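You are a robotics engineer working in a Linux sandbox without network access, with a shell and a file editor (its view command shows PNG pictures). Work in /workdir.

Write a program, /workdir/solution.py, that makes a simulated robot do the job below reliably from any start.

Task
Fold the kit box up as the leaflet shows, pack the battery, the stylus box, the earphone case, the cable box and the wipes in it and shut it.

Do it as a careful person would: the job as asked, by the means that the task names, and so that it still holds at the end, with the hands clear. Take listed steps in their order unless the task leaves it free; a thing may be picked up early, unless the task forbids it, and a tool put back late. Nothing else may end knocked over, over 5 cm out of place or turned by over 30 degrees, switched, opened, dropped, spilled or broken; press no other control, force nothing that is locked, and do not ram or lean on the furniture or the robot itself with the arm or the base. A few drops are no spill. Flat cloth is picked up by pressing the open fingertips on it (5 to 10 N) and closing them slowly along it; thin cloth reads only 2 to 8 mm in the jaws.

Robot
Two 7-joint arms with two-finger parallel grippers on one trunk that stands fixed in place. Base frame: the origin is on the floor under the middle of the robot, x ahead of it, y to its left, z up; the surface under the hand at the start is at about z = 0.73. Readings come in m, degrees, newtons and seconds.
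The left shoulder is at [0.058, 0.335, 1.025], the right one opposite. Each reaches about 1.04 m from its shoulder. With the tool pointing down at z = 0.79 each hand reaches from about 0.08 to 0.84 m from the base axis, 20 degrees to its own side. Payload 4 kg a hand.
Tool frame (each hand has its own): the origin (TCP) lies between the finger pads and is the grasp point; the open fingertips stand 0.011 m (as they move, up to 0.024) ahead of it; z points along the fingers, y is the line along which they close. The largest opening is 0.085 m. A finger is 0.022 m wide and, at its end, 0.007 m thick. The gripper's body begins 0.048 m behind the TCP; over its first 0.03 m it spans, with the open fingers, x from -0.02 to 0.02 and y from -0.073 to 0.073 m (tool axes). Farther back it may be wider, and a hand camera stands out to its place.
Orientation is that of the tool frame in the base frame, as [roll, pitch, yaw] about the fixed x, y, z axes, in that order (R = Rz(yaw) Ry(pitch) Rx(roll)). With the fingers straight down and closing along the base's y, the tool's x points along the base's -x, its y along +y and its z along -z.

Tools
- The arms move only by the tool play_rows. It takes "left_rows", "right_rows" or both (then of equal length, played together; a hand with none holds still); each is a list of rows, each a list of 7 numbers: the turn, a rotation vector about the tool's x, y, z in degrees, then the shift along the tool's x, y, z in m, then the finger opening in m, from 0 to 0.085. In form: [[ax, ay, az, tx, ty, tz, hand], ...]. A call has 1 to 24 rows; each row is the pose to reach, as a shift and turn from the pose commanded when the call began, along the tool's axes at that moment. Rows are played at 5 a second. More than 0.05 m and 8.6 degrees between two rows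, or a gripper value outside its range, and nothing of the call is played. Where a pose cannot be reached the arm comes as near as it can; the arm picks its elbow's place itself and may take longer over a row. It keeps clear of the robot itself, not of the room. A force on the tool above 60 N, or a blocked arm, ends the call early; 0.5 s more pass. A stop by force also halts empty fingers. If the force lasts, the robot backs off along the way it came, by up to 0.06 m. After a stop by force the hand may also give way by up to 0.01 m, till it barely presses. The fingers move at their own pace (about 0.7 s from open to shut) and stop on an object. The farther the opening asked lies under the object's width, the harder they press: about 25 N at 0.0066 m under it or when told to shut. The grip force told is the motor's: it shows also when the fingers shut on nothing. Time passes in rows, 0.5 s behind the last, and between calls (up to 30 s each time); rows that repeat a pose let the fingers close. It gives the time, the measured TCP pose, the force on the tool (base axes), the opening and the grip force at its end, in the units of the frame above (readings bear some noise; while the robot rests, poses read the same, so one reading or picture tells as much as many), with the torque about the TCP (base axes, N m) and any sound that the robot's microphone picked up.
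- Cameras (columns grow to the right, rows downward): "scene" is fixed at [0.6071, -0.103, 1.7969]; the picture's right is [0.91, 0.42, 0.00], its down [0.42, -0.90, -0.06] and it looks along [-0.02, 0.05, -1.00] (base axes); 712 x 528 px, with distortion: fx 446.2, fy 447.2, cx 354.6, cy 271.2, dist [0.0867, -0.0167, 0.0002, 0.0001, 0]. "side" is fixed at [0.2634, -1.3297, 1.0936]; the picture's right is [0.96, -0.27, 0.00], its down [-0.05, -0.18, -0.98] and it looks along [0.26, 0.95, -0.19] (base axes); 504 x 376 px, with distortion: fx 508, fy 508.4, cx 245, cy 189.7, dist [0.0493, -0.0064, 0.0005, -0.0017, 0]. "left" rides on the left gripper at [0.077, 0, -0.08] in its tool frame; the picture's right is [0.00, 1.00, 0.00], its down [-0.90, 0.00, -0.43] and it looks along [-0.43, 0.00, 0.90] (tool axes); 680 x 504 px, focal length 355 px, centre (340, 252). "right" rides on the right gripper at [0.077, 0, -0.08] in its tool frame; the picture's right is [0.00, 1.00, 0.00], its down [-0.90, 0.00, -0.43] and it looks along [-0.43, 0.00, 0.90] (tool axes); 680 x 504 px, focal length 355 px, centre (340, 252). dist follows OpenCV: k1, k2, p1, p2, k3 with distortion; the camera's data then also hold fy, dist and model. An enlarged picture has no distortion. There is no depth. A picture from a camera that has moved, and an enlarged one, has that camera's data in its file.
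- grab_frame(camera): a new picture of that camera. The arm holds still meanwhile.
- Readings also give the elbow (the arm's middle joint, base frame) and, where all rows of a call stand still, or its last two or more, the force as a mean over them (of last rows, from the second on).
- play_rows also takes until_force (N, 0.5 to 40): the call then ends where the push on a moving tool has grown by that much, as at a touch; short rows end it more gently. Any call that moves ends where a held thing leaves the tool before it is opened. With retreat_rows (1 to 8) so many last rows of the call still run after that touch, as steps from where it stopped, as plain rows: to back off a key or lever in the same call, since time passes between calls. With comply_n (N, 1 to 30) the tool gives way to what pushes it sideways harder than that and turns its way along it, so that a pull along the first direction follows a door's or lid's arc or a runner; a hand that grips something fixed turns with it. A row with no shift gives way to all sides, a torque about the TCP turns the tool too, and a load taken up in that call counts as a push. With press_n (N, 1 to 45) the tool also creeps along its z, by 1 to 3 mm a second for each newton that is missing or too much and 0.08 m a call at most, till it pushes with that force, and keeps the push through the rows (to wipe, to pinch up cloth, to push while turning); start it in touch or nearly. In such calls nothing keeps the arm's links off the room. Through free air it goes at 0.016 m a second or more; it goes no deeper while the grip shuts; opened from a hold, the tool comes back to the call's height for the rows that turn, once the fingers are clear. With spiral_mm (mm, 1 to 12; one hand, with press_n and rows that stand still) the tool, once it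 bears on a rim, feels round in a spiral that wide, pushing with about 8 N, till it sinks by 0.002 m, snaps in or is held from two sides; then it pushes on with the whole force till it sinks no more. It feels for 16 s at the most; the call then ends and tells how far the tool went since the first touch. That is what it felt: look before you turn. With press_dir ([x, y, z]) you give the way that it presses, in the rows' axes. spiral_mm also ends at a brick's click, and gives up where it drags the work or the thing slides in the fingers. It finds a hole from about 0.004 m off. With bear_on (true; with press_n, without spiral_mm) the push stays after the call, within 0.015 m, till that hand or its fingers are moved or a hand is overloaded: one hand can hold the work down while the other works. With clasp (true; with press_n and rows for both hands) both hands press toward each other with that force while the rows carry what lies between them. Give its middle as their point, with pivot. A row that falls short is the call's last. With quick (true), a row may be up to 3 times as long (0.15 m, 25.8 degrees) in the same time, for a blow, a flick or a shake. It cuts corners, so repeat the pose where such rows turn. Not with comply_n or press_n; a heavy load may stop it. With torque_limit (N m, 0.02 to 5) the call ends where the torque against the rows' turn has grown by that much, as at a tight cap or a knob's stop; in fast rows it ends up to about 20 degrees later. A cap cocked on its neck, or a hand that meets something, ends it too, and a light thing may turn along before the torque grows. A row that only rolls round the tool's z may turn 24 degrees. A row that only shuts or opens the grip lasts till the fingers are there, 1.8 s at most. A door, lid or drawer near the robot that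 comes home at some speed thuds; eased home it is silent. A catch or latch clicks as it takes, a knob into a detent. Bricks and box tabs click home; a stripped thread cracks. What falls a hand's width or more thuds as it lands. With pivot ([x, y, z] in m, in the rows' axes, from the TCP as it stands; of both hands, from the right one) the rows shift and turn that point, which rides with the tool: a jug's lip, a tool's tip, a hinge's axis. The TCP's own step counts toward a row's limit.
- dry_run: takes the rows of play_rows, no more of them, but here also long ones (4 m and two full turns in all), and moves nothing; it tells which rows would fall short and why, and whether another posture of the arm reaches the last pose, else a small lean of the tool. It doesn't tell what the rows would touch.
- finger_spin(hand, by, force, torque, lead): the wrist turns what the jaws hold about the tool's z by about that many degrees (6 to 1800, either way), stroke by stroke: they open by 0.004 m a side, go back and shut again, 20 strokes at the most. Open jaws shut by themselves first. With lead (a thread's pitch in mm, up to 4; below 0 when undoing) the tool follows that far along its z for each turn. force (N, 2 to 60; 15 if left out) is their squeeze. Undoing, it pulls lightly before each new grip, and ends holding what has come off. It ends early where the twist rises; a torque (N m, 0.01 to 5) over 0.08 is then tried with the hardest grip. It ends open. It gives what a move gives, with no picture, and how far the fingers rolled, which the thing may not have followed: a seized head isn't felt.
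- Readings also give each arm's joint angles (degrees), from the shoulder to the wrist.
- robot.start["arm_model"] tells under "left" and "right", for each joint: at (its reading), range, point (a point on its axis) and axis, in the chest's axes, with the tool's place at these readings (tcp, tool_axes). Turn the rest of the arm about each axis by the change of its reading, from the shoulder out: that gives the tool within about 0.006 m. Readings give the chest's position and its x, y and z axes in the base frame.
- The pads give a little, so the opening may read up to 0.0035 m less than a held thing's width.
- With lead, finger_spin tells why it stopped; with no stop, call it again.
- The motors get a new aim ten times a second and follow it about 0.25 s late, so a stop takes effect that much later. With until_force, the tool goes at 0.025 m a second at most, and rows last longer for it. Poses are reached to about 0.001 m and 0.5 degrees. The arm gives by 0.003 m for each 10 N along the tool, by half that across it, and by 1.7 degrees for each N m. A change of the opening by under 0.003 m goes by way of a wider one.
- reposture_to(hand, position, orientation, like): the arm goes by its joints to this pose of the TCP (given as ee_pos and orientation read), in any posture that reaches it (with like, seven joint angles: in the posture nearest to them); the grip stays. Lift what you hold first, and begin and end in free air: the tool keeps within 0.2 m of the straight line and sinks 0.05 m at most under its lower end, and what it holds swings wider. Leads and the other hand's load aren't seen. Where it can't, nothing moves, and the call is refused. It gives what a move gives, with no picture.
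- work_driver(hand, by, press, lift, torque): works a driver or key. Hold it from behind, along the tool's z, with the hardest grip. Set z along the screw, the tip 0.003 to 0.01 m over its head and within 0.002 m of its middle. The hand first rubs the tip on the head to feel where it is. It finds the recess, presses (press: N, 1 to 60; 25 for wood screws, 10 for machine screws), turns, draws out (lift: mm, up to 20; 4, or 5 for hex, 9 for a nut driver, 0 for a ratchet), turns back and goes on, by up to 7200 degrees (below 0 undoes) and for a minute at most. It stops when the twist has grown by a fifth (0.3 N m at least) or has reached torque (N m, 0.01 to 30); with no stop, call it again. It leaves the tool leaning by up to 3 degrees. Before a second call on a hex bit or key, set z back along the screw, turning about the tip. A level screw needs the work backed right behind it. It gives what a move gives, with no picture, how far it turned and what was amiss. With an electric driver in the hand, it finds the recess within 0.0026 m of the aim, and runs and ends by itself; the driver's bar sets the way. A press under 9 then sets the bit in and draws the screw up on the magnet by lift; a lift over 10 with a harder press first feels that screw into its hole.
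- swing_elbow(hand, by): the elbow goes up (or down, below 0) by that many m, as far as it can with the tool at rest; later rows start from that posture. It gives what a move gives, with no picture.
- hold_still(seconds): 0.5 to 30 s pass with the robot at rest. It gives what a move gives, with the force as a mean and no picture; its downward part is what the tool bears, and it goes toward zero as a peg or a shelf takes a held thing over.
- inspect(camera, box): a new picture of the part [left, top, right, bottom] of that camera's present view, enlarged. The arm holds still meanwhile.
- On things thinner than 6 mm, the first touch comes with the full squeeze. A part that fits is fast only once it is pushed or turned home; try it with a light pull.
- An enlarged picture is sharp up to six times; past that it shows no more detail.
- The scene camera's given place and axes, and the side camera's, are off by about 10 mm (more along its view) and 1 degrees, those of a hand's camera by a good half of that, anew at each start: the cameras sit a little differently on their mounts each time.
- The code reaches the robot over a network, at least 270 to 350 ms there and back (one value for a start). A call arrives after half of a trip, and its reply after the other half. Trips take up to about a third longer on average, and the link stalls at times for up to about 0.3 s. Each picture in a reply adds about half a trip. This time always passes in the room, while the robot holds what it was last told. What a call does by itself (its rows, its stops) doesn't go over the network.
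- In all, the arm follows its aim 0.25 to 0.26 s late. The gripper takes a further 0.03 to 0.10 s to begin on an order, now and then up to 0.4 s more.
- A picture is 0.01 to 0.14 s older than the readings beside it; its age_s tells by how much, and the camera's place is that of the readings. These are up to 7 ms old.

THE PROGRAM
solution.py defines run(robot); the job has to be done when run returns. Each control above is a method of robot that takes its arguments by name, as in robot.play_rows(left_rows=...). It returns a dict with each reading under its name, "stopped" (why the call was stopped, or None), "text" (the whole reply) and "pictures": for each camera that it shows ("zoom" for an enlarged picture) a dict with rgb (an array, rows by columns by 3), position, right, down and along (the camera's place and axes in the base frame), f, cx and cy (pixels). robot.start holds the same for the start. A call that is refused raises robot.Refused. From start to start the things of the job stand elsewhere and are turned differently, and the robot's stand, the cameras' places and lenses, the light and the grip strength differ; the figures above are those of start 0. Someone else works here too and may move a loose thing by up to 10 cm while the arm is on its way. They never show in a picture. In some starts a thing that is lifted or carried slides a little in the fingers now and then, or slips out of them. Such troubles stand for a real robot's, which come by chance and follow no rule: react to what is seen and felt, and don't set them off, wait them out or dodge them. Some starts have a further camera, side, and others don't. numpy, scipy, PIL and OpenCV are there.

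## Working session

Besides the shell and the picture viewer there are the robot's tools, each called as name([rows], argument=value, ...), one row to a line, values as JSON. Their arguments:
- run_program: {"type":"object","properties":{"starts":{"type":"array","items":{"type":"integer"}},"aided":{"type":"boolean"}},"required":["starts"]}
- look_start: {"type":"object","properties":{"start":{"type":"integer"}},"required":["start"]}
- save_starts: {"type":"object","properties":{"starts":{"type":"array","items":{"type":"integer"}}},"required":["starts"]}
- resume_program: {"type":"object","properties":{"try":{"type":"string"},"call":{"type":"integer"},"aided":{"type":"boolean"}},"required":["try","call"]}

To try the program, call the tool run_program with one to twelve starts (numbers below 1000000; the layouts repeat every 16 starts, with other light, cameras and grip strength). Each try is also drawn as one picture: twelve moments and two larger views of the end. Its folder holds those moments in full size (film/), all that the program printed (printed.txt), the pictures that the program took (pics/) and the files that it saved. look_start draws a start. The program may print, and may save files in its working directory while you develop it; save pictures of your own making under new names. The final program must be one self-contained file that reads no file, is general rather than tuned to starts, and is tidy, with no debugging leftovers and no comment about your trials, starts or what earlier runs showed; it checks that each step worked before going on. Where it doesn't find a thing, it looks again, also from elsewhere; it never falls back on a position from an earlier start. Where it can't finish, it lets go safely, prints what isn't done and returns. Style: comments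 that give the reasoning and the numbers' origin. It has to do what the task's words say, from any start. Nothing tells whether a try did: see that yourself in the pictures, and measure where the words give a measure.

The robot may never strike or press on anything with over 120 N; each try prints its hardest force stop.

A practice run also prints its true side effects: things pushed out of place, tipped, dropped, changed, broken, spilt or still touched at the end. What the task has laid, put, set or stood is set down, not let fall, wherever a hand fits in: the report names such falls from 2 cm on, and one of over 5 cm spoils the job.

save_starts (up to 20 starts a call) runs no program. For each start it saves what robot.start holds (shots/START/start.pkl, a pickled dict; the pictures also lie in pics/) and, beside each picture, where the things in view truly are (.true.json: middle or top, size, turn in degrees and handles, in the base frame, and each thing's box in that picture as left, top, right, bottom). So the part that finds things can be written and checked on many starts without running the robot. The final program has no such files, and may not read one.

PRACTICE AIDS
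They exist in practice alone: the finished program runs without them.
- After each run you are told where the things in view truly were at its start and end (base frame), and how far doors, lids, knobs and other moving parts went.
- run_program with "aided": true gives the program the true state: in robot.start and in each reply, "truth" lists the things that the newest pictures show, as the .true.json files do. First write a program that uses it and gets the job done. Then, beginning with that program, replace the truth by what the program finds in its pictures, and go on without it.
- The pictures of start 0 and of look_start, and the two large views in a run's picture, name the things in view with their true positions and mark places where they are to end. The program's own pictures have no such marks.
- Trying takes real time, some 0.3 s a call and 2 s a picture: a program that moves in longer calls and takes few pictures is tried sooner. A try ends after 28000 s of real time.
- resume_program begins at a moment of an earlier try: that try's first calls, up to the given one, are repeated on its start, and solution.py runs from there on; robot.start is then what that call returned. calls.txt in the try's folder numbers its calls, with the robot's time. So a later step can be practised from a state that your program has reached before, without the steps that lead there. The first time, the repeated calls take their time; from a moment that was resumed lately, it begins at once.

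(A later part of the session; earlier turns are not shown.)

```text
truly, at the start (base frame, m): kit box middle [0.476, -0.128, 0.731], turned -178.0 degrees; battery middle [0.321, 0.089, 0.739], turned -101.0 degrees; kit box inside top [0.476, -0.129, 0.733], turned -178.0 degrees; stylus box middle [0.265, 0.197, 0.738], turned 5.0 degrees; earphone case middle [0.513, 0.198, 0.739], turned -53.0 degrees; cable box middle [0.487, 0.111, 0.739], turned 155.0 degrees; wipes middle [0.584, 0.116, 0.738], turned 141.0 degrees; kit box left side middle [0.615, -0.123, 0.731], turned to 0.0 degrees (shut 90.0, open 0.0); kit box front wall middle [0.472, -0.029, 0.731], turned to -0.0 degrees (shut 90.0, open 0.0); kit box left front ear middle [0.611, -0.021, 0.731], turned to -0.0 degrees (shut 90.0, open 0.0); kit box wall top middle [0.471, -0.003, 0.731], turned to -0.0 degrees (shut 90.0, open 0.0); kit box inner wall middle [0.47, 0.023, 0.731], turned to 0.0 degrees (shut 90.0, open 0.0); kit box back wall middle [0.479, -0.227, 0.731], turned to -0.0 degrees (shut 90.0, open 0.0); leaflet middle [0.768, -0.008, 0.863], turned -92.0 degrees; kit box left back ear middle [0.618, -0.222, 0.731], turned to 0.0 degrees (shut 90.0, open 0.0); castor body middle [0.474, 0.317, 0.757], turned -90.0 degrees
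truly, at the end (base frame, m): kit box middle [0.49, -0.079, 0.731], turned -179.0 degrees; battery middle [0.437, -0.112, 0.742], turned -89.0 degrees; kit box inside top [0.49, -0.081, 0.733], turned -179.0 degrees; stylus box middle [0.54, -0.121, 0.741], turned -88.0 degrees; earphone case middle [0.424, -0.056, 0.742], turned 1.0 degrees; cable box middle [0.552, -0.063, 0.742], turned -179.0 degrees; wipes middle [0.492, -0.053, 0.741], turned -178.0 degrees; kit box wall top middle [0.488, -0.006, 0.777], turned to 87.0 degrees (shut 90.0, open 0.0); kit box front wall middle [0.488, -0.003, 0.754], turned to 89.4 degrees (shut 90.0, open 0.0); kit box inner wall middle [0.488, -0.01, 0.755], turned to 92.1 degrees (shut 90.0, open 0.0); kit box lid flap middle [0.488, -0.014, 0.753], turned to 86.1 degrees (shut 90.0, open 0.0); kit box right front ear middle [0.4, -0.008, 0.754], turned to 89.6 degrees (shut 90.0, open 0.0); kit box left front ear middle [0.576, -0.004, 0.754], turned to 89.6 degrees (shut 90.0, open 0.0); kit box lid middle [0.49, -0.086, 0.774], turned to 93.7 degrees (shut 90.0, open 0.0); kit box back wall middle [0.491, -0.157, 0.754], turned to 88.3 degrees (shut 90.0, open 0.0); kit box right lid wing middle [0.379, -0.086, 0.757], turned to 95.6 degrees (shut 90.0, open 0.0)
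truly, parts that move: kit box left side turns from 90 (shut) to 0 (open) degrees: 0 at the start, 0 to 146.9 on the way, 89.5 at the end; kit box front wall turns from 90 (shut) to 0 (open) degrees: -0 at the start, -0.2 to 92.3 on the way, 89.4 at the end; kit box left front ear turns from 90 (shut) to 0 (open) degrees: -0 at the start, -27.8 to 172 on the way, 89.6 at the end; kit box wall top turns from 90 (shut) to 0 (open) degrees: -0 at the start, -0.3 to 93.7 on the way, 87 at the end; kit box inner wall turns from 90 (shut) to 0 (open) degrees: 0 at the start, -1.1 to 128 on the way, 92.1 at the end; kit box back wall turns from 90 (shut) to 0 (open) degrees: -0 at the start, -0.2 to 91 on the way, 88.3 at the end; kit box left back ear turns from 90 (shut) to 0 (open) degrees: 0 at the start, -27.7 to 172 on the way, 100.3 at the end; kit box lid flap turns from 90 (shut) to 0 (open) degrees: 0 at the start, 0 to 120.1 on the way, 86.1 at the end
The box is folded, packed and shut.

start 261: the program ran to its end; ended at 626 s after 333 calls; force stops 0; side effects: none; picture: runs/063_start261/film.png
truly, at the start (base frame, m): kit box middle [0.458, -0.152, 0.731], turned -156.0 degrees; battery middle [0.457, 0.101, 0.739], turned -179.0 degrees; kit box inside top [0.458, -0.153, 0.733], turned -156.0 degrees; stylus box middle [0.35, 0.128, 0.738], turned -120.0 degrees; earphone case middle [0.618, 0.137, 0.739], turned 122.0 degrees; cable box middle [0.539, 0.171, 0.739], turned -169.0 degrees; wipes middle [0.463, 0.225, 0.738], turned -110.0 degrees; kit box back wall middle [0.498, -0.242, 0.731], turned to -0.0 degrees (shut 90.0, open 0.0); kit box left side middle [0.584, -0.095, 0.731], turned to 0.0 degrees (shut 90.0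, open 0.0); kit box left back ear middle [0.625, -0.185, 0.731], turned to 0.0 degrees (shut 90.0, open 0.0); castor body middle [0.524, 0.317, 0.757], turned -90.0 degrees; kit box front wall middle [0.417, -0.061, 0.731], turned to -0.0 degrees (shut 90.0, open 0.0); kit box lid middle [0.537, -0.328, 0.731], turned to 0.0 degrees (shut 90.0, open 0.0); castor stem middle [0.383, 0.415, 0.758], turned -90.0 degrees; body rest middle [0.53, 0.318, 0.745], turned -90.0 degrees; kit box left lid wing middle [0.656, -0.278, 0.731], turned to 0.0 degrees (shut 90.0, open 0.0)
truly, at the end (base frame, m): kit box middle [0.478, -0.138, 0.731], turned -179.0 degrees; battery middle [0.423, -0.174, 0.742], turned 91.0 degrees; kit box inside top [0.478, -0.139, 0.733], turned -179.0 degrees; stylus box middle [0.526, -0.181, 0.741], turned -89.0 degrees; earphone case middle [0.414, -0.117, 0.742], turned -179.0 degrees; cable box middle [0.543, -0.125, 0.742], turned -179.0 degrees; wipes middle [0.479, -0.116, 0.741], turned -179.0 degrees; kit box wall top middle [0.477, -0.064, 0.777], turned to 90.4 degrees (shut 90.0, open 0.0); kit box front wall middle [0.477, -0.061, 0.754], turned to 89.3 degrees (shut 90.0, open 0.0); kit box inner wall middle [0.477, -0.068, 0.754], turned to 88.7 degrees (shut 90.0, open 0.0); kit box lid flap middle [0.477, -0.072, 0.752], turned to 87.2 degrees (shut 90.0, open 0.0); kit box right front ear middle [0.389, -0.066, 0.754], turned to 89.6 degrees (shut 90.0, open 0.0); kit box left front ear middle [0.565, -0.063, 0.754], turned to 89.6 degrees (shut 90.0, open 0.0); kit box lid middle [0.478, -0.143, 0.773], turned to 92.9 degrees (shut 90.0, open 0.0); kit box back wall middle [0.479, -0.214, 0.754], turned to 89.7 degrees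 (shut 90.0, open 0.0); kit box right lid wing middle [0.368, -0.143, 0.756], turned to 96.0 degrees (shut 90.0, open 0.0)
truly, parts that move: kit box back wall turns from 90 (shut) to 0 (open) degrees: -0 at the start, -0.2 to 90.6 on the way, 89.7 at the end; kit box left side turns from 90 (shut) to 0 (open) degrees: 0 at the start, 0 to 146.7 on the way, 89.4 at the end; kit box left back ear turns from 90 (shut) to 0 (open) degrees: 0 at the start, -27.1 to 172 on the way, 90.3 at the end; kit box front wall turns from 90 (shut) to 0 (open) degrees: -0 at the start, -0.2 to 91.1 on the way, 89.3 at the end; kit box lid turns from 90 (shut) to 0 (open) degrees: 0 at the start, -2.1 to 92.9 on the way, 92.9 at the end; kit box left lid wing turns from 90 (shut) to 0 (open) degrees: 0 at the start, 0 to 172 on the way, 95.8 at the end; kit box right lid wing turns from 90 (shut) to 0 (open) degrees: 0 at the start, 0 to 172 on the way, 96 at the end; kit box inner wall turns from 90 (shut) to 0 (open) degrees: 0 at the start, -1.7 to 128.2 on the way, 88.7 at the end
The box is folded, packed and shut.

start 262: the program ran to its end; ended at 629 s after 332 calls; force stops 0; side effects: none; picture: runs/063_start262/film.png
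truly, at the start (base frame, m): kit box middle [0.478, -0.038, 0.731], turned 174.0 degrees; battery middle [0.391, 0.168, 0.739], turned -89.0 degrees; kit box inside top [0.478, -0.039, 0.733], turned 174.0 degrees; stylus box middle [0.393, 0.27, 0.738], turned -86.0 degrees; earphone case middle [0.516, 0.198, 0.739], turned -140.0 degrees; cable box middle [0.5, 0.298, 0.739], turned 143.0 degrees; wipes middle [0.6, 0.227, 0.738], turned -164.0 degrees; kit box front wall middle [0.488, 0.061, 0.731], turned to -0.0 degrees (shut 90.0, open 0.0); kit box back wall middle [0.469, -0.137, 0.731], turned to -0.0 degrees (shut 90.0, open 0.0); kit box right side middle [0.34, -0.024, 0.731], turned to 0.0 degrees (shut 90.0, open 0.0); kit box wall top middle [0.49, 0.087, 0.731], turned to -0.0 degrees (shut 90.0, open 0.0); kit box inner wall middle [0.493, 0.112, 0.731], turned to 0.0 degrees (shut 90.0, open 0.0); kit box right front ear middle [0.35, 0.077, 0.731], turned to -0.0 degrees (shut 90.0, open 0.0); kit box right back ear middle [0.33, -0.122, 0.731], turned to 0.0 degrees (shut 90.0, open 0.0); kit box left side middle [0.617, -0.051, 0.731], turned to 0.0 degrees (shut 90.0, open 0.0); kit box left front ear middle [0.627, 0.05, 0.731], turned to -0.0 degrees (shut 90.0, open 0.0)
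truly, at the end (base frame, m): kit box middle [0.475, 0.001, 0.731], turned -180.0 degrees; battery middle [0.421, -0.032, 0.742], turned -89.0 degrees; kit box inside top [0.475, 0.0, 0.733], turned -180.0 degrees; stylus box middle [0.521, -0.039, 0.741], turned -90.0 degrees; earphone case middle [0.412, 0.029, 0.742], turned -180.0 degrees; cable box middle [0.539, 0.018, 0.742], turned -180.0 degrees; wipes middle [0.475, 0.023, 0.741], turned -180.0 degrees; kit box wall top middle [0.475, 0.075, 0.777], turned to 90.4 degrees (shut 90.0, open 0.0); kit box front wall middle [0.475, 0.078, 0.754], turned to 89.3 degrees (shut 90.0, open 0.0); kit box inner wall middle [0.475, 0.071, 0.754], turned to 88.7 degrees (shut 90.0, open 0.0); kit box lid flap middle [0.475, 0.067, 0.754], turned to 86.3 degrees (shut 90.0, open 0.0); kit box left front ear middle [0.563, 0.075, 0.754], turned to 89.6 degrees (shut 90.0, open 0.0); kit box right front ear middle [0.387, 0.075, 0.754], turned to 89.6 degrees (shut 90.0, open 0.0); kit box lid middle [0.475, -0.005, 0.775], turned to 93.5 degrees (shut 90.0, open 0.0); kit box back wall middle [0.475, -0.076, 0.754], turned to 88.0 degrees (shut 90.0, open 0.0); kit box left lid wing middle [0.586, -0.003, 0.758], turned to 95.7 degrees (shut 90.0, open 0.0)
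truly, parts that move: kit box front wall turns from 90 (shut) to 0 (open) degrees: -0 at the start, -0.2 to 91.9 on the way, 89.3 at the end; kit box back wall turns from 90 (shut) to 0 (open) degrees: -0 at the start, -0.2 to 90.8 on the way, 88 at the end; kit box right side turns from 90 (shut) to 0 (open) degrees: 0 at the start, 0 to 146 on the way, 89.5 at the end; kit box wall top turns from 90 (shut) to 0 (open) degrees: -0 at the start, -0.8 to 93.9 on the way, 90.4 at the end; kit box inner wall turns from 90 (shut) to 0 (open) degrees: 0 at the start, -0.9 to 126.4 on the way, 88.7 at the end; kit box right front ear turns from 90 (shut) to 0 (open) degrees: -0 at the start, -25.5 to 172 on the way, 89.6 at the end; kit box right back ear turns from 90 (shut) to 0 (open) degrees: 0 at the start, -25.5 to 172 on the way, 98.7 at the end; kit box left side turns from 90 (shut) to 0 (open) degrees: 0 at the start, 0 to 146.1 on the way, 89.5 at the end
The box is folded, packed and shut.

start 263: the program ran to its end; ended at 638 s after 320 calls; force stops 0; side effects: none; picture: runs/063_start263/film.png
truly, at the start (base frame, m): kit box middle [0.423, -0.123, 0.731], turned 175.0 degrees; battery middle [0.353, 0.128, 0.739], turned -79.0 degrees; kit box inside top [0.422, -0.125, 0.733], turned 175.0 degrees; stylus box middle [0.347, 0.208, 0.738], turned -82.0 degrees; earphone case middle [0.479, 0.169, 0.739], turned 175.0 degrees; cable box middle [0.476, 0.266, 0.739], turned 133.0 degrees; wipes middle [0.605, 0.241, 0.738], turned -160.0 degrees; castor body middle [0.474, 0.368, 0.757], turned -90.0 degrees; body rest middle [0.48, 0.368, 0.745], turned -90.0 degrees; kit box front wall middle [0.43, -0.024, 0.731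], turned to -0.0 degrees (shut 90.0, open 0.0); kit box wall top middle [0.433, 0.002, 0.731], turned to -0.0 degrees (shut 90.0, open 0.0); kit box left side middle [0.561, -0.134, 0.731], turned to 0.0 degrees (shut 90.0, open 0.0); leaflet middle [0.726, 0.57, 0.863], turned -90.0 degrees; kit box inner wall middle [0.435, 0.027, 0.731], turned to 0.0 degrees (shut 90.0, open 0.0); kit box left front ear middle [0.569, -0.033, 0.731], turned to -0.0 degrees (shut 90.0, open 0.0); kit box back wall middle [0.415, -0.222, 0.731], turned to -0.0 degrees (shut 90.0, open 0.0)
truly, at the end (base frame, m): kit box middle [0.453, -0.083, 0.731], turned -179.0 degrees; battery middle [0.398, -0.115, 0.742], turned -90.0 degrees; kit box inside top [0.453, -0.084, 0.733], turned -179.0 degrees; stylus box middle [0.504, -0.125, 0.741], turned -90.0 degrees; earphone case middle [0.39, -0.061, 0.742], turned -179.0 degrees; cable box middle [0.519, -0.062, 0.742], turned -179.0 degrees; wipes middle [0.453, -0.063, 0.741], turned -179.0 degrees; kit box wall top middle [0.452, -0.009, 0.777], turned to 90.2 degrees (shut 90.0, open 0.0); kit box front wall middle [0.452, -0.006, 0.754], turned to 89.3 degrees (shut 90.0, open 0.0); kit box inner wall middle [0.452, -0.013, 0.754], turned to 88.9 degrees (shut 90.0, open 0.0); kit box lid flap middle [0.452, -0.017, 0.755], turned to 86.6 degrees (shut 90.0, open 0.0); kit box right front ear middle [0.364, -0.01, 0.754], turned to 89.6 degrees (shut 90.0, open 0.0); kit box left front ear middle [0.54, -0.008, 0.754], turned to 89.6 degrees (shut 90.0, open 0.0); kit box lid middle [0.453, -0.089, 0.775], turned to 93.2 degrees (shut 90.0, open 0.0); kit box right lid wing middle [0.343, -0.088, 0.758], turned to 96.3 degrees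 (shut 90.0, open 0.0); kit box back wall middle [0.454, -0.16, 0.754], turned to 88.1 degrees (shut 90.0, open 0.0)
truly, parts that move: kit box front wall turns from 90 (shut) to 0 (open) degrees: -0 at the start, -0.2 to 91.9 on the way, 89.3 at the end; kit box wall top turns from 90 (shut) to 0 (open) degrees: -0 at the start, -0.1 to 93.9 on the way, 90.2 at the end; kit box left side turns from 90 (shut) to 0 (open) degrees: 0 at the start, 0 to 145.9 on the way, 89.5 at the end; kit box inner wall turns from 90 (shut) to 0 (open) degrees: 0 at the start, -1.4 to 125.4 on the way, 88.9 at the end; kit box left front ear turns from 90 (shut) to 0 (open) degrees: -0 at the start, -24.8 to 172 on the way, 89.6 at the end; kit box back wall turns from 90 (shut) to 0 (open) degrees: -0 at the start, -0.2 to 90.9 on the way, 88.1 at the end; kit box lid flap turns from 90 (shut) to 0 (open) degrees: 0 at the start, 0 to 121.7 on the way, 86.6 at the end; kit box lid turns from 90 (shut) to 0 (open) degrees: 0 at the start, -2.1 to 93.2 on the way, 93.2 at the end
The box is folded, packed and shut.

start 264: the program ran to its end; ended at 623 s after 319 calls; force stops 0; side effects: none; picture: runs/063_start264/film.png
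truly, at the start (base frame, m): kit box middle [0.446, -0.06, 0.731], turned 170.0 degrees; battery middle [0.392, 0.183, 0.739], turned -96.0 degrees; kit box inside top [0.446, -0.062, 0.733], turned 170.0 degrees; stylus box middle [0.425, 0.287, 0.738], turned 87.0 degrees; earphone case middle [0.537, 0.312, 0.739], turned -11.0 degrees; cable box middle [0.636, 0.257, 0.739], turned -158.0 degrees; wipes middle [0.527, 0.206, 0.738], turned -169.0 degrees; kit box right side middle [0.309, -0.036, 0.731], turned to 0.0 degrees (shut 90.0, open 0.0); kit box right front ear middle [0.327, 0.064, 0.731], turned to -0.0 degrees (shut 90.0, open 0.0); kit box front wall middle [0.463, 0.038, 0.731], turned to -0.0 degrees (shut 90.0, open 0.0); kit box wall top middle [0.468, 0.063, 0.731], turned to -0.0 degrees (shut 90.0, open 0.0); kit box right back ear middle [0.292, -0.133, 0.731], turned to 0.0 degrees (shut 90.0, open 0.0); kit box inner wall middle [0.472, 0.088, 0.731], turned to -0.0 degrees (shut 90.0, open 0.0); kit box back wall middle [0.429, -0.158, 0.731], turned to -0.0 degrees (shut 90.0, open 0.0); castor body middle [0.524, 0.418, 0.757], turned -90.0 degrees; grey castor wheel middle [0.383, 0.358, 0.739], turned -90.0 degrees
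truly, at the end (base frame, m): kit box middle [0.479, -0.024, 0.731], turned -179.0 degrees; battery middle [0.422, -0.056, 0.742], turned -89.0 degrees; kit box inside top [0.479, -0.026, 0.733], turned -179.0 degrees; stylus box middle [0.527, -0.063, 0.741], turned 92.0 degrees; earphone case middle [0.416, -0.004, 0.742], turned 2.0 degrees; cable box middle [0.544, -0.008, 0.742], turned -179.0 degrees; wipes middle [0.479, 0.001, 0.741], turned -178.0 degrees; kit box wall top middle [0.477, 0.05, 0.777], turned to 90.6 degrees (shut 90.0, open 0.0); kit box front wall middle [0.477, 0.053, 0.754], turned to 89.3 degrees (shut 90.0, open 0.0); kit box inner wall middle [0.477, 0.046, 0.754], turned to 88.5 degrees (shut 90.0, open 0.0); kit box lid flap middle [0.477, 0.042, 0.753], turned to 86.7 degrees (shut 90.0, open 0.0); kit box left front ear middle [0.565, 0.052, 0.754], turned to 89.6 degrees (shut 90.0, open 0.0); kit box right front ear middle [0.389, 0.047, 0.754], turned to 89.6 degrees (shut 90.0, open 0.0); kit box lid middle [0.479, -0.03, 0.774], turned to 93.3 degrees (shut 90.0, open 0.0); kit box back wall middle [0.481, -0.101, 0.754], turned to 89.0 degrees (shut 90.0, open 0.0); kit box left lid wing middle [0.589, -0.025, 0.757], turned to 95.4 degrees (shut 90.0, open 0.0)
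truly, parts that move: kit box right side turns from 90 (shut) to 0 (open) degrees: 0 at the start, 0 to 146.5 on the way, 89.5 at the end; kit box right front ear turns from 90 (shut) to 0 (open) degrees: -0 at the start, -27 to 172 on the way, 89.6 at the end; kit box front wall turns from 90 (shut) to 0 (open) degrees: -0 at the start, -0.2 to 91 on the way, 89.3 at the end; kit box wall top turns from 90 (shut) to 0 (open) degrees: -0 at the start, -0 to 93.8 on the way, 90.6 at the end; kit box right back ear turns from 90 (shut) to 0 (open) degrees: 0 at the start, -27 to 172 on the way, 89.5 at the end; kit box inner wall turns from 90 (shut) to 0 (open) degrees: -0 at the start, -0.9 to 125 on the way, 88.5 at the end; kit box back wall turns from 90 (shut) to 0 (open) degrees: -0 at the start, -0.2 to 90.8 on the way, 89 at the end; kit box lid flap turns from 90 (shut) to 0 (open) degrees: 0 at the start, 0 to 120.4 on the way, 86.7 at the end
The box is folded, packed and shut.

start 265: the program ran to its end; ended at 628 s after 351 calls; force stops 0; side effects: none; picture: runs/063_start265/film.png
truly, at the start (base frame, m): kit box middle [0.531, -0.107, 0.731], turned 176.0 degrees; battery middle [0.468, 0.135, 0.739], turned -92.0 degrees; kit box inside top [0.531, -0.109, 0.733], turned 176.0 degrees; stylus box middle [0.417, 0.204, 0.738], turned -93.0 degrees; earphone case middle [0.603, 0.153, 0.739], turned -146.0 degrees; cable box middle [0.536, 0.283, 0.739], turned -73.0 degrees; wipes middle [0.727, 0.13, 0.738], turned 111.0 degrees; kit box back wall middle [0.524, -0.206, 0.731], turned to -0.0 degrees (shut 90.0, open 0.0); kit box right side middle [0.392, -0.098, 0.731], turned to 0.0 degrees (shut 90.0, open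 0.0); kit box front wall middle [0.538, -0.008, 0.731], turned to -0.0 degrees (shut 90.0, open 0.0); kit box right back ear middle [0.385, -0.196, 0.731], turned to 0.0 degrees (shut 90.0, open 0.0); kit box lid middle [0.518, -0.3, 0.731], turned to 0.0 degrees (shut 90.0, open 0.0); kit box left side middle [0.67, -0.117, 0.731], turned to 0.0 degrees (shut 90.0, open 0.0); castor body middle [0.574, 0.368, 0.757], turned -90.0 degrees; kit box left back ear middle [0.663, -0.215, 0.731], turned to 0.0 degrees (shut 90.0, open 0.0); grey castor wheel middle [0.433, 0.308, 0.739], turned -90.0 degrees
truly, at the end (base frame, m): kit box middle [0.525, -0.063, 0.731], turned -179.0 degrees; battery middle [0.468, -0.095, 0.742], turned -90.0 degrees; kit box inside top [0.525, -0.065, 0.733], turned -179.0 degrees; stylus box middle [0.574, -0.104, 0.741], turned -89.0 degrees; earphone case middle [0.464, -0.037, 0.742], turned -179.0 degrees; cable box middle [0.59, -0.05, 0.742], turned 1.0 degrees; wipes middle [0.526, -0.04, 0.741], turned -179.0 degrees; kit box wall top middle [0.524, 0.01, 0.777], turned to 89.4 degrees (shut 90.0, open 0.0); kit box front wall middle [0.524, 0.013, 0.754], turned to 89.3 degrees (shut 90.0, open 0.0); kit box inner wall middle [0.524, 0.006, 0.755], turned to 89.7 degrees (shut 90.0, open 0.0); kit box lid flap middle [0.524, 0.003, 0.752], turned to 87.1 degrees (shut 90.0, open 0.0); kit box left front ear middle [0.612, 0.011, 0.754], turned to 89.6 degrees (shut 90.0, open 0.0); kit box right front ear middle [0.436, 0.009, 0.754], turned to 89.6 degrees (shut 90.0, open 0.0); kit box lid middle [0.525, -0.069, 0.774], turned to 92.9 degrees (shut 90.0, open 0.0); kit box back wall middle [0.526, -0.14, 0.754], turned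 to 89.4 degrees (shut 90.0, open 0.0); kit box left lid wing middle [0.636, -0.065, 0.756], turned to 95.8 degrees (shut 90.0, open 0.0)
truly, parts that move: kit box back wall turns from 90 (shut) to 0 (open) degrees: -0 at the start, -0.2 to 91 on the way, 89.4 at the end; kit box right side turns from 90 (shut) to 0 (open) degrees: 0 at the start, 0 to 147.3 on the way, 89.5 at the end; kit box front wall turns from 90 (shut) to 0 (open) degrees: -0 at the start, -0.2 to 91.7 on the way, 89.3 at the end; kit box right back ear turns from 90 (shut) to 0 (open) degrees: 0 at the start, -28.4 to 172 on the way, 93.2 at the end; kit box lid turns from 90 (shut) to 0 (open) degrees: 0 at the start, -2.6 to 92.9 on the way, 92.9 at the end; kit box left side turns from 90 (shut) to 0 (open) degrees: 0 at the start, 0 to 144.9 on the way, 89.5 at the end; kit box left back ear turns from 90 (shut) to 0 (open) degrees: 0 at the start, -22.3 to 172 on the way, 89.5 at the end; kit box lid flap turns from 90 (shut) to 0 (open) degrees: 0 at the start, 0 to 115.5 on the way, 87.1 at the end
The box is folded, packed and shut.

start 266: the program ran to its end; ended at 602 s after 319 calls; force stops 0; side effects: none; picture: runs/063_start266/film.png
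truly, at the start (base frame, m): kit box middle [0.5, -0.119, 0.731], turned -167.0 degrees; battery middle [0.378, 0.154, 0.739], turned -100.0 degrees; kit box inside top [0.5, -0.12, 0.733], turned -167.0 degrees; stylus box middle [0.375, 0.234, 0.738], turned -79.0 degrees; earphone case middle [0.476, 0.167, 0.739], turned 72.0 degrees; cable box middle [0.583, 0.276, 0.739], turned 111.0 degrees; wipes middle [0.606, 0.14, 0.738], turned -118.0 degrees; castor body middle [0.524, 0.368, 0.757], turned -90.0 degrees; grey castor wheel middle [0.383, 0.308, 0.739], turned -90.0 degrees; body rest middle [0.53, 0.368, 0.745], turned -90.0 degrees; kit box back wall middle [0.522, -0.216, 0.731], turned to -0.0 degrees (shut 90.0, open 0.0); kit box left side middle [0.636, -0.087, 0.731], turned to 0.0 degrees (shut 90.0, open 0.0); kit box front wall middle [0.478, -0.022, 0.731], turned to -0.0 degrees (shut 90.0, open 0.0); kit box left back ear middle [0.658, -0.184, 0.731], turned to 0.0 degrees (shut 90.0, open 0.0); kit box wall top middle [0.472, 0.003, 0.731], turned to -0.0 degrees (shut 90.0, open 0.0); grey castor wheel middle [0.383, 0.392, 0.739], turned -90.0 degrees
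truly, at the end (base frame, m): kit box middle [0.477, -0.084, 0.731], turned -178.0 degrees; battery middle [0.425, -0.118, 0.742], turned -88.0 degrees; kit box inside top [0.477, -0.086, 0.733], turned -178.0 degrees; stylus box middle [0.525, -0.121, 0.741], turned -89.0 degrees; earphone case middle [0.414, -0.064, 0.742], turned 2.0 degrees; cable box middle [0.541, -0.069, 0.742], turned -179.0 degrees; wipes middle [0.475, -0.063, 0.741], turned -178.0 degrees; kit box wall top middle [0.475, -0.011, 0.777], turned to 90.2 degrees (shut 90.0, open 0.0); kit box front wall middle [0.475, -0.007, 0.754], turned to 89.3 degrees (shut 90.0, open 0.0); kit box inner wall middle [0.475, -0.014, 0.754], turned to 88.9 degrees (shut 90.0, open 0.0); kit box lid flap middle [0.475, -0.019, 0.757], turned to 86.7 degrees (shut 90.0, open 0.0); kit box left front ear middle [0.563, -0.008, 0.754], turned to 89.6 degrees (shut 90.0, open 0.0); kit box right front ear middle [0.387, -0.013, 0.754], turned to 89.6 degrees (shut 90.0, open 0.0); kit box lid middle [0.477, -0.091, 0.776], turned to 92.9 degrees (shut 90.0, open 0.0); kit box back wall middle [0.479, -0.162, 0.754], turned to 87.7 degrees (shut 90.0, open 0.0); kit box left lid wing middle [0.587, -0.085, 0.759], turned to 95.8 degrees (shut 90.0, open 0.0)
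truly, parts that move: kit box back wall turns from 90 (shut) to 0 (open) degrees: -0 at the start, -0.2 to 90.8 on the way, 87.7 at the end; kit box left side turns from 90 (shut) to 0 (open) degrees: 0 at the start, 0 to 147.6 on the way, 89.5 at the end; kit box front wall turns from 90 (shut) to 0 (open) degrees: -0 at the start, -0.2 to 92.8 on the way, 89.3 at the end; kit box left back ear turns from 90 (shut) to 0 (open) degrees: 0 at the start, -28.8 to 172 on the way, 90.8 at the end; kit box wall top turns from 90 (shut) to 0 (open) degrees: -0 at the start, -0 to 93.9 on the way, 90.2 at the end; kit box right lid wing turns from 90 (shut) to 0 (open) degrees: 0 at the start, 0 to 172 on the way, 95.8 at the end; kit box lid flap turns from 90 (shut) to 0 (open) degrees: 0 at the start, 0 to 121.3 on the way, 86.7 at the end; kit box lid turns from 90 (shut) to 0 (open) degrees: 0 at the start, -2.6 to 92.9 on the way, 92.9 at the end
The box is folded, packed and shut.

start 267: the program ran to its end; ended at 585 s after 319 calls; force stops 0; side effects: none; picture: runs/063_start267/film.png
truly, at the start (base frame, m): kit box middle [0.43, -0.067, 0.731], turned -177.0 degrees; battery middle [0.271, 0.177, 0.739], turned 170.0 degrees; kit box inside top [0.43, -0.069, 0.733], turned -177.0 degrees; stylus box middle [0.354, 0.29, 0.738], turned -91.0 degrees; earphone case middle [0.413, 0.157, 0.739], turned -59.0 degrees; cable box middle [0.551, 0.323, 0.739], turned 94.0 degrees; wipes middle [0.448, 0.23, 0.738], turned -89.0 degrees; kit box left side middle [0.569, -0.059, 0.731], turned to 0.0 degrees (shut 90.0, open 0.0); kit box left back ear middle [0.574, -0.157, 0.731], turned to 0.0 degrees (shut 90.0, open 0.0);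 castor body middle [0.474, 0.417, 0.757], turned -90.0 degrees; kit box left front ear middle [0.563, 0.043, 0.731], turned to -0.0 degrees (shut 90.0, open 0.0); kit box back wall middle [0.435, -0.166, 0.731], turned to -0.0 degrees (shut 90.0, open 0.0); leaflet middle [0.751, 0.023, 0.863], turned -97.0 degrees; body rest middle [0.48, 0.418, 0.745], turned -90.0 degrees; kit box front wall middle [0.424, 0.032, 0.731], turned to -0.0 degrees (shut 90.0, open 0.0); kit box wall top middle [0.422, 0.058, 0.731], turned to -0.0 degrees (shut 90.0, open 0.0)
truly, at the end (base frame, m): kit box middle [0.467, -0.015, 0.731], turned -178.0 degrees; battery middle [0.411, -0.051, 0.742], turned 92.0 degrees; kit box inside top [0.467, -0.016, 0.733], turned -178.0 degrees; stylus box middle [0.516, -0.054, 0.741], turned -88.0 degrees; earphone case middle [0.401, 0.006, 0.742], turned 2.0 degrees; cable box middle [0.53, 0.0, 0.742], turned -178.0 degrees; wipes middle [0.465, 0.005, 0.741], turned -178.0 degrees; kit box wall top middle [0.465, 0.059, 0.777], turned to 89.3 degrees (shut 90.0, open 0.0); kit box front wall middle [0.465, 0.062, 0.754], turned to 89.3 degrees (shut 90.0, open 0.0); kit box lid flap middle [0.465, 0.051, 0.758], turned to 87.0 degrees (shut 90.0, open 0.0); kit box inner wall middle [0.465, 0.055, 0.755], turned to 89.8 degrees (shut 90.0, open 0.0); kit box right front ear middle [0.377, 0.056, 0.754], turned to 89.6 degrees (shut 90.0, open 0.0); kit box left front ear middle [0.553, 0.061, 0.754], turned to 89.6 degrees (shut 90.0, open 0.0); kit box lid middle [0.467, -0.022, 0.776], turned to 92.6 degrees (shut 90.0, open 0.0); kit box right lid wing middle [0.357, -0.022, 0.759], turned to 95.9 degrees (shut 90.0, open 0.0);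 kit box left lid wing middle [0.577, -0.015, 0.759], turned to 95.9 degrees (shut 90.0, open 0.0)
truly, parts that move: kit box left side turns from 90 (shut) to 0 (open) degrees: 0 at the start, 0 to 146.7 on the way, 89.5 at the end; kit box left back ear turns from 90 (shut) to 0 (open) degrees: 0 at the start, -27 to 172 on the way, 91.5 at the end; kit box left front ear turns from 90 (shut) to 0 (open) degrees: -0 at the start, -27 to 172 on the way, 89.6 at the end; kit box back wall turns from 90 (shut) to 0 (open) degrees: -0 at the start, -0.2 to 90.9 on the way, 87.6 at the end; kit box front wall turns from 90 (shut) to 0 (open) degrees: -0 at the start, -0.2 to 93.3 on the way, 89.3 at the end; kit box wall top turns from 90 (shut) to 0 (open) degrees: -0 at the start, -0.5 to 93.9 on the way, 89.3 at the end; kit box lid flap turns from 90 (shut) to 0 (open) degrees: 0 at the start, 0 to 122.2 on the way, 87 at the end; kit box inner wall turns from 90 (shut) to 0 (open) degrees: 0 at the start, -2.4 to 128.6 on the way, 89.8 at the end
The box is folded, packed and shut.

start 268: the program ran to its end; ended at 639 s after 330 calls; force stops 0; side effects: none; picture: runs/063_start268/film.png
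truly, at the start (base frame, m): kit box middle [0.6, -0.242, 0.731], turned -177.0 degrees; battery middle [0.477, -0.01, 0.739], turned -114.0 degrees; kit box inside top [0.6, -0.244, 0.733], turned -177.0 degrees; stylus box middle [0.503, 0.081, 0.738], turned 108.0 degrees; earphone case middle [0.752, -0.057, 0.739], turned -101.0 degrees; cable box middle [0.63, 0.084, 0.739], turned 135.0 degrees; wipes middle [0.746, 0.071, 0.738], turned 4.0 degrees; kit box right side middle [0.461, -0.249, 0.731], turned to 0.0 degrees (shut 90.0, open 0.0); kit box right back ear middle [0.467, -0.348, 0.731], turned to 0.0 degrees (shut 90.0, open 0.0); grey castor wheel middle [0.483, 0.158, 0.739], turned -90.0 degrees; kit box right front ear middle [0.456, -0.148, 0.731], turned to -0.0 degrees (shut 90.0, open 0.0); castor body middle [0.624, 0.217, 0.757], turned -90.0 degrees; grey castor wheel middle [0.483, 0.242, 0.739], turned -90.0 degrees; kit box back wall middle [0.605, -0.341, 0.731], turned to -0.0 degrees (shut 90.0, open 0.0); kit box front wall middle [0.595, -0.143, 0.731], turned to -0.0 degrees (shut 90.0, open 0.0); body rest middle [0.63, 0.218, 0.745], turned -90.0 degrees
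truly, at the end (base frame, m): kit box middle [0.585, -0.197, 0.731], turned -179.0 degrees; battery middle [0.53, -0.232, 0.742], turned -88.0 degrees; kit box inside top [0.585, -0.198, 0.733], turned -179.0 degrees; stylus box middle [0.631, -0.235, 0.741], turned 92.0 degrees; earphone case middle [0.524, -0.176, 0.742], turned -178.0 degrees; cable box middle [0.648, -0.174, 0.742], turned -179.0 degrees; wipes middle [0.584, -0.171, 0.741], turned 2.0 degrees; kit box wall top middle [0.584, -0.123, 0.777], turned to 88.7 degrees (shut 90.0, open 0.0); kit box front wall middle [0.584, -0.12, 0.754], turned to 89.3 degrees (shut 90.0, open 0.0); kit box inner wall middle [0.584, -0.127, 0.755], turned to 90.4 degrees (shut 90.0, open 0.0); kit box lid flap middle [0.584, -0.131, 0.752], turned to 85.7 degrees (shut 90.0, open 0.0); kit box right front ear middle [0.496, -0.125, 0.754], turned to 89.6 degrees (shut 90.0, open 0.0); kit box left front ear middle [0.672, -0.122, 0.754], turned to 89.6 degrees (shut 90.0, open 0.0); kit box lid middle [0.585, -0.203, 0.774], turned to 94.1 degrees (shut 90.0, open 0.0); kit box back wall middle [0.587, -0.274, 0.754], turned to 88.2 degrees (shut 90.0, open 0.0); kit box right lid wing middle [0.475, -0.203, 0.756], turned to 95.5 degrees (shut 90.0, open 0.0)
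truly, parts that move: kit box right side turns from 90 (shut) to 0 (open) degrees: 0 at the start, 0 to 147.1 on the way, 89.8 at the end; kit box right back ear turns from 90 (shut) to 0 (open) degrees: 0 at the start, -28.1 to 172 on the way, 95.8 at the end; kit box right front ear turns from 90 (shut) to 0 (open) degrees: -0 at the start, -28.1 to 172 on the way, 89.6 at the end; kit box back wall turns from 90 (shut) to 0 (open) degrees: -0 at the start, -0.1 to 91 on the way, 88.2 at the end; kit box front wall turns from 90 (shut) to 0 (open) degrees: -0 at the start, -0.2 to 91.2 on the way, 89.3 at the end; kit box right lid wing turns from 90 (shut) to 0 (open) degrees: 0 at the start, 0 to 172 on the way, 95.5 at the end; kit box lid flap turns from 90 (shut) to 0 (open) degrees: 0 at the start, 0 to 115.1 on the way, 85.7 at the end; kit box inner wall turns from 90 (shut) to 0 (open) degrees: 0 at the start, -1.3 to 130.2 on the way, 90.4 at the end
The box is folded, packed and shut.
```

```bash
cd /workdir && cp solution.py dev/solution_run063.py && cp -r src dev/src_run063; ls pics | head -30
```

```text
a.png
b.png
m0.png
m1.png
m2.png
m3.png
```

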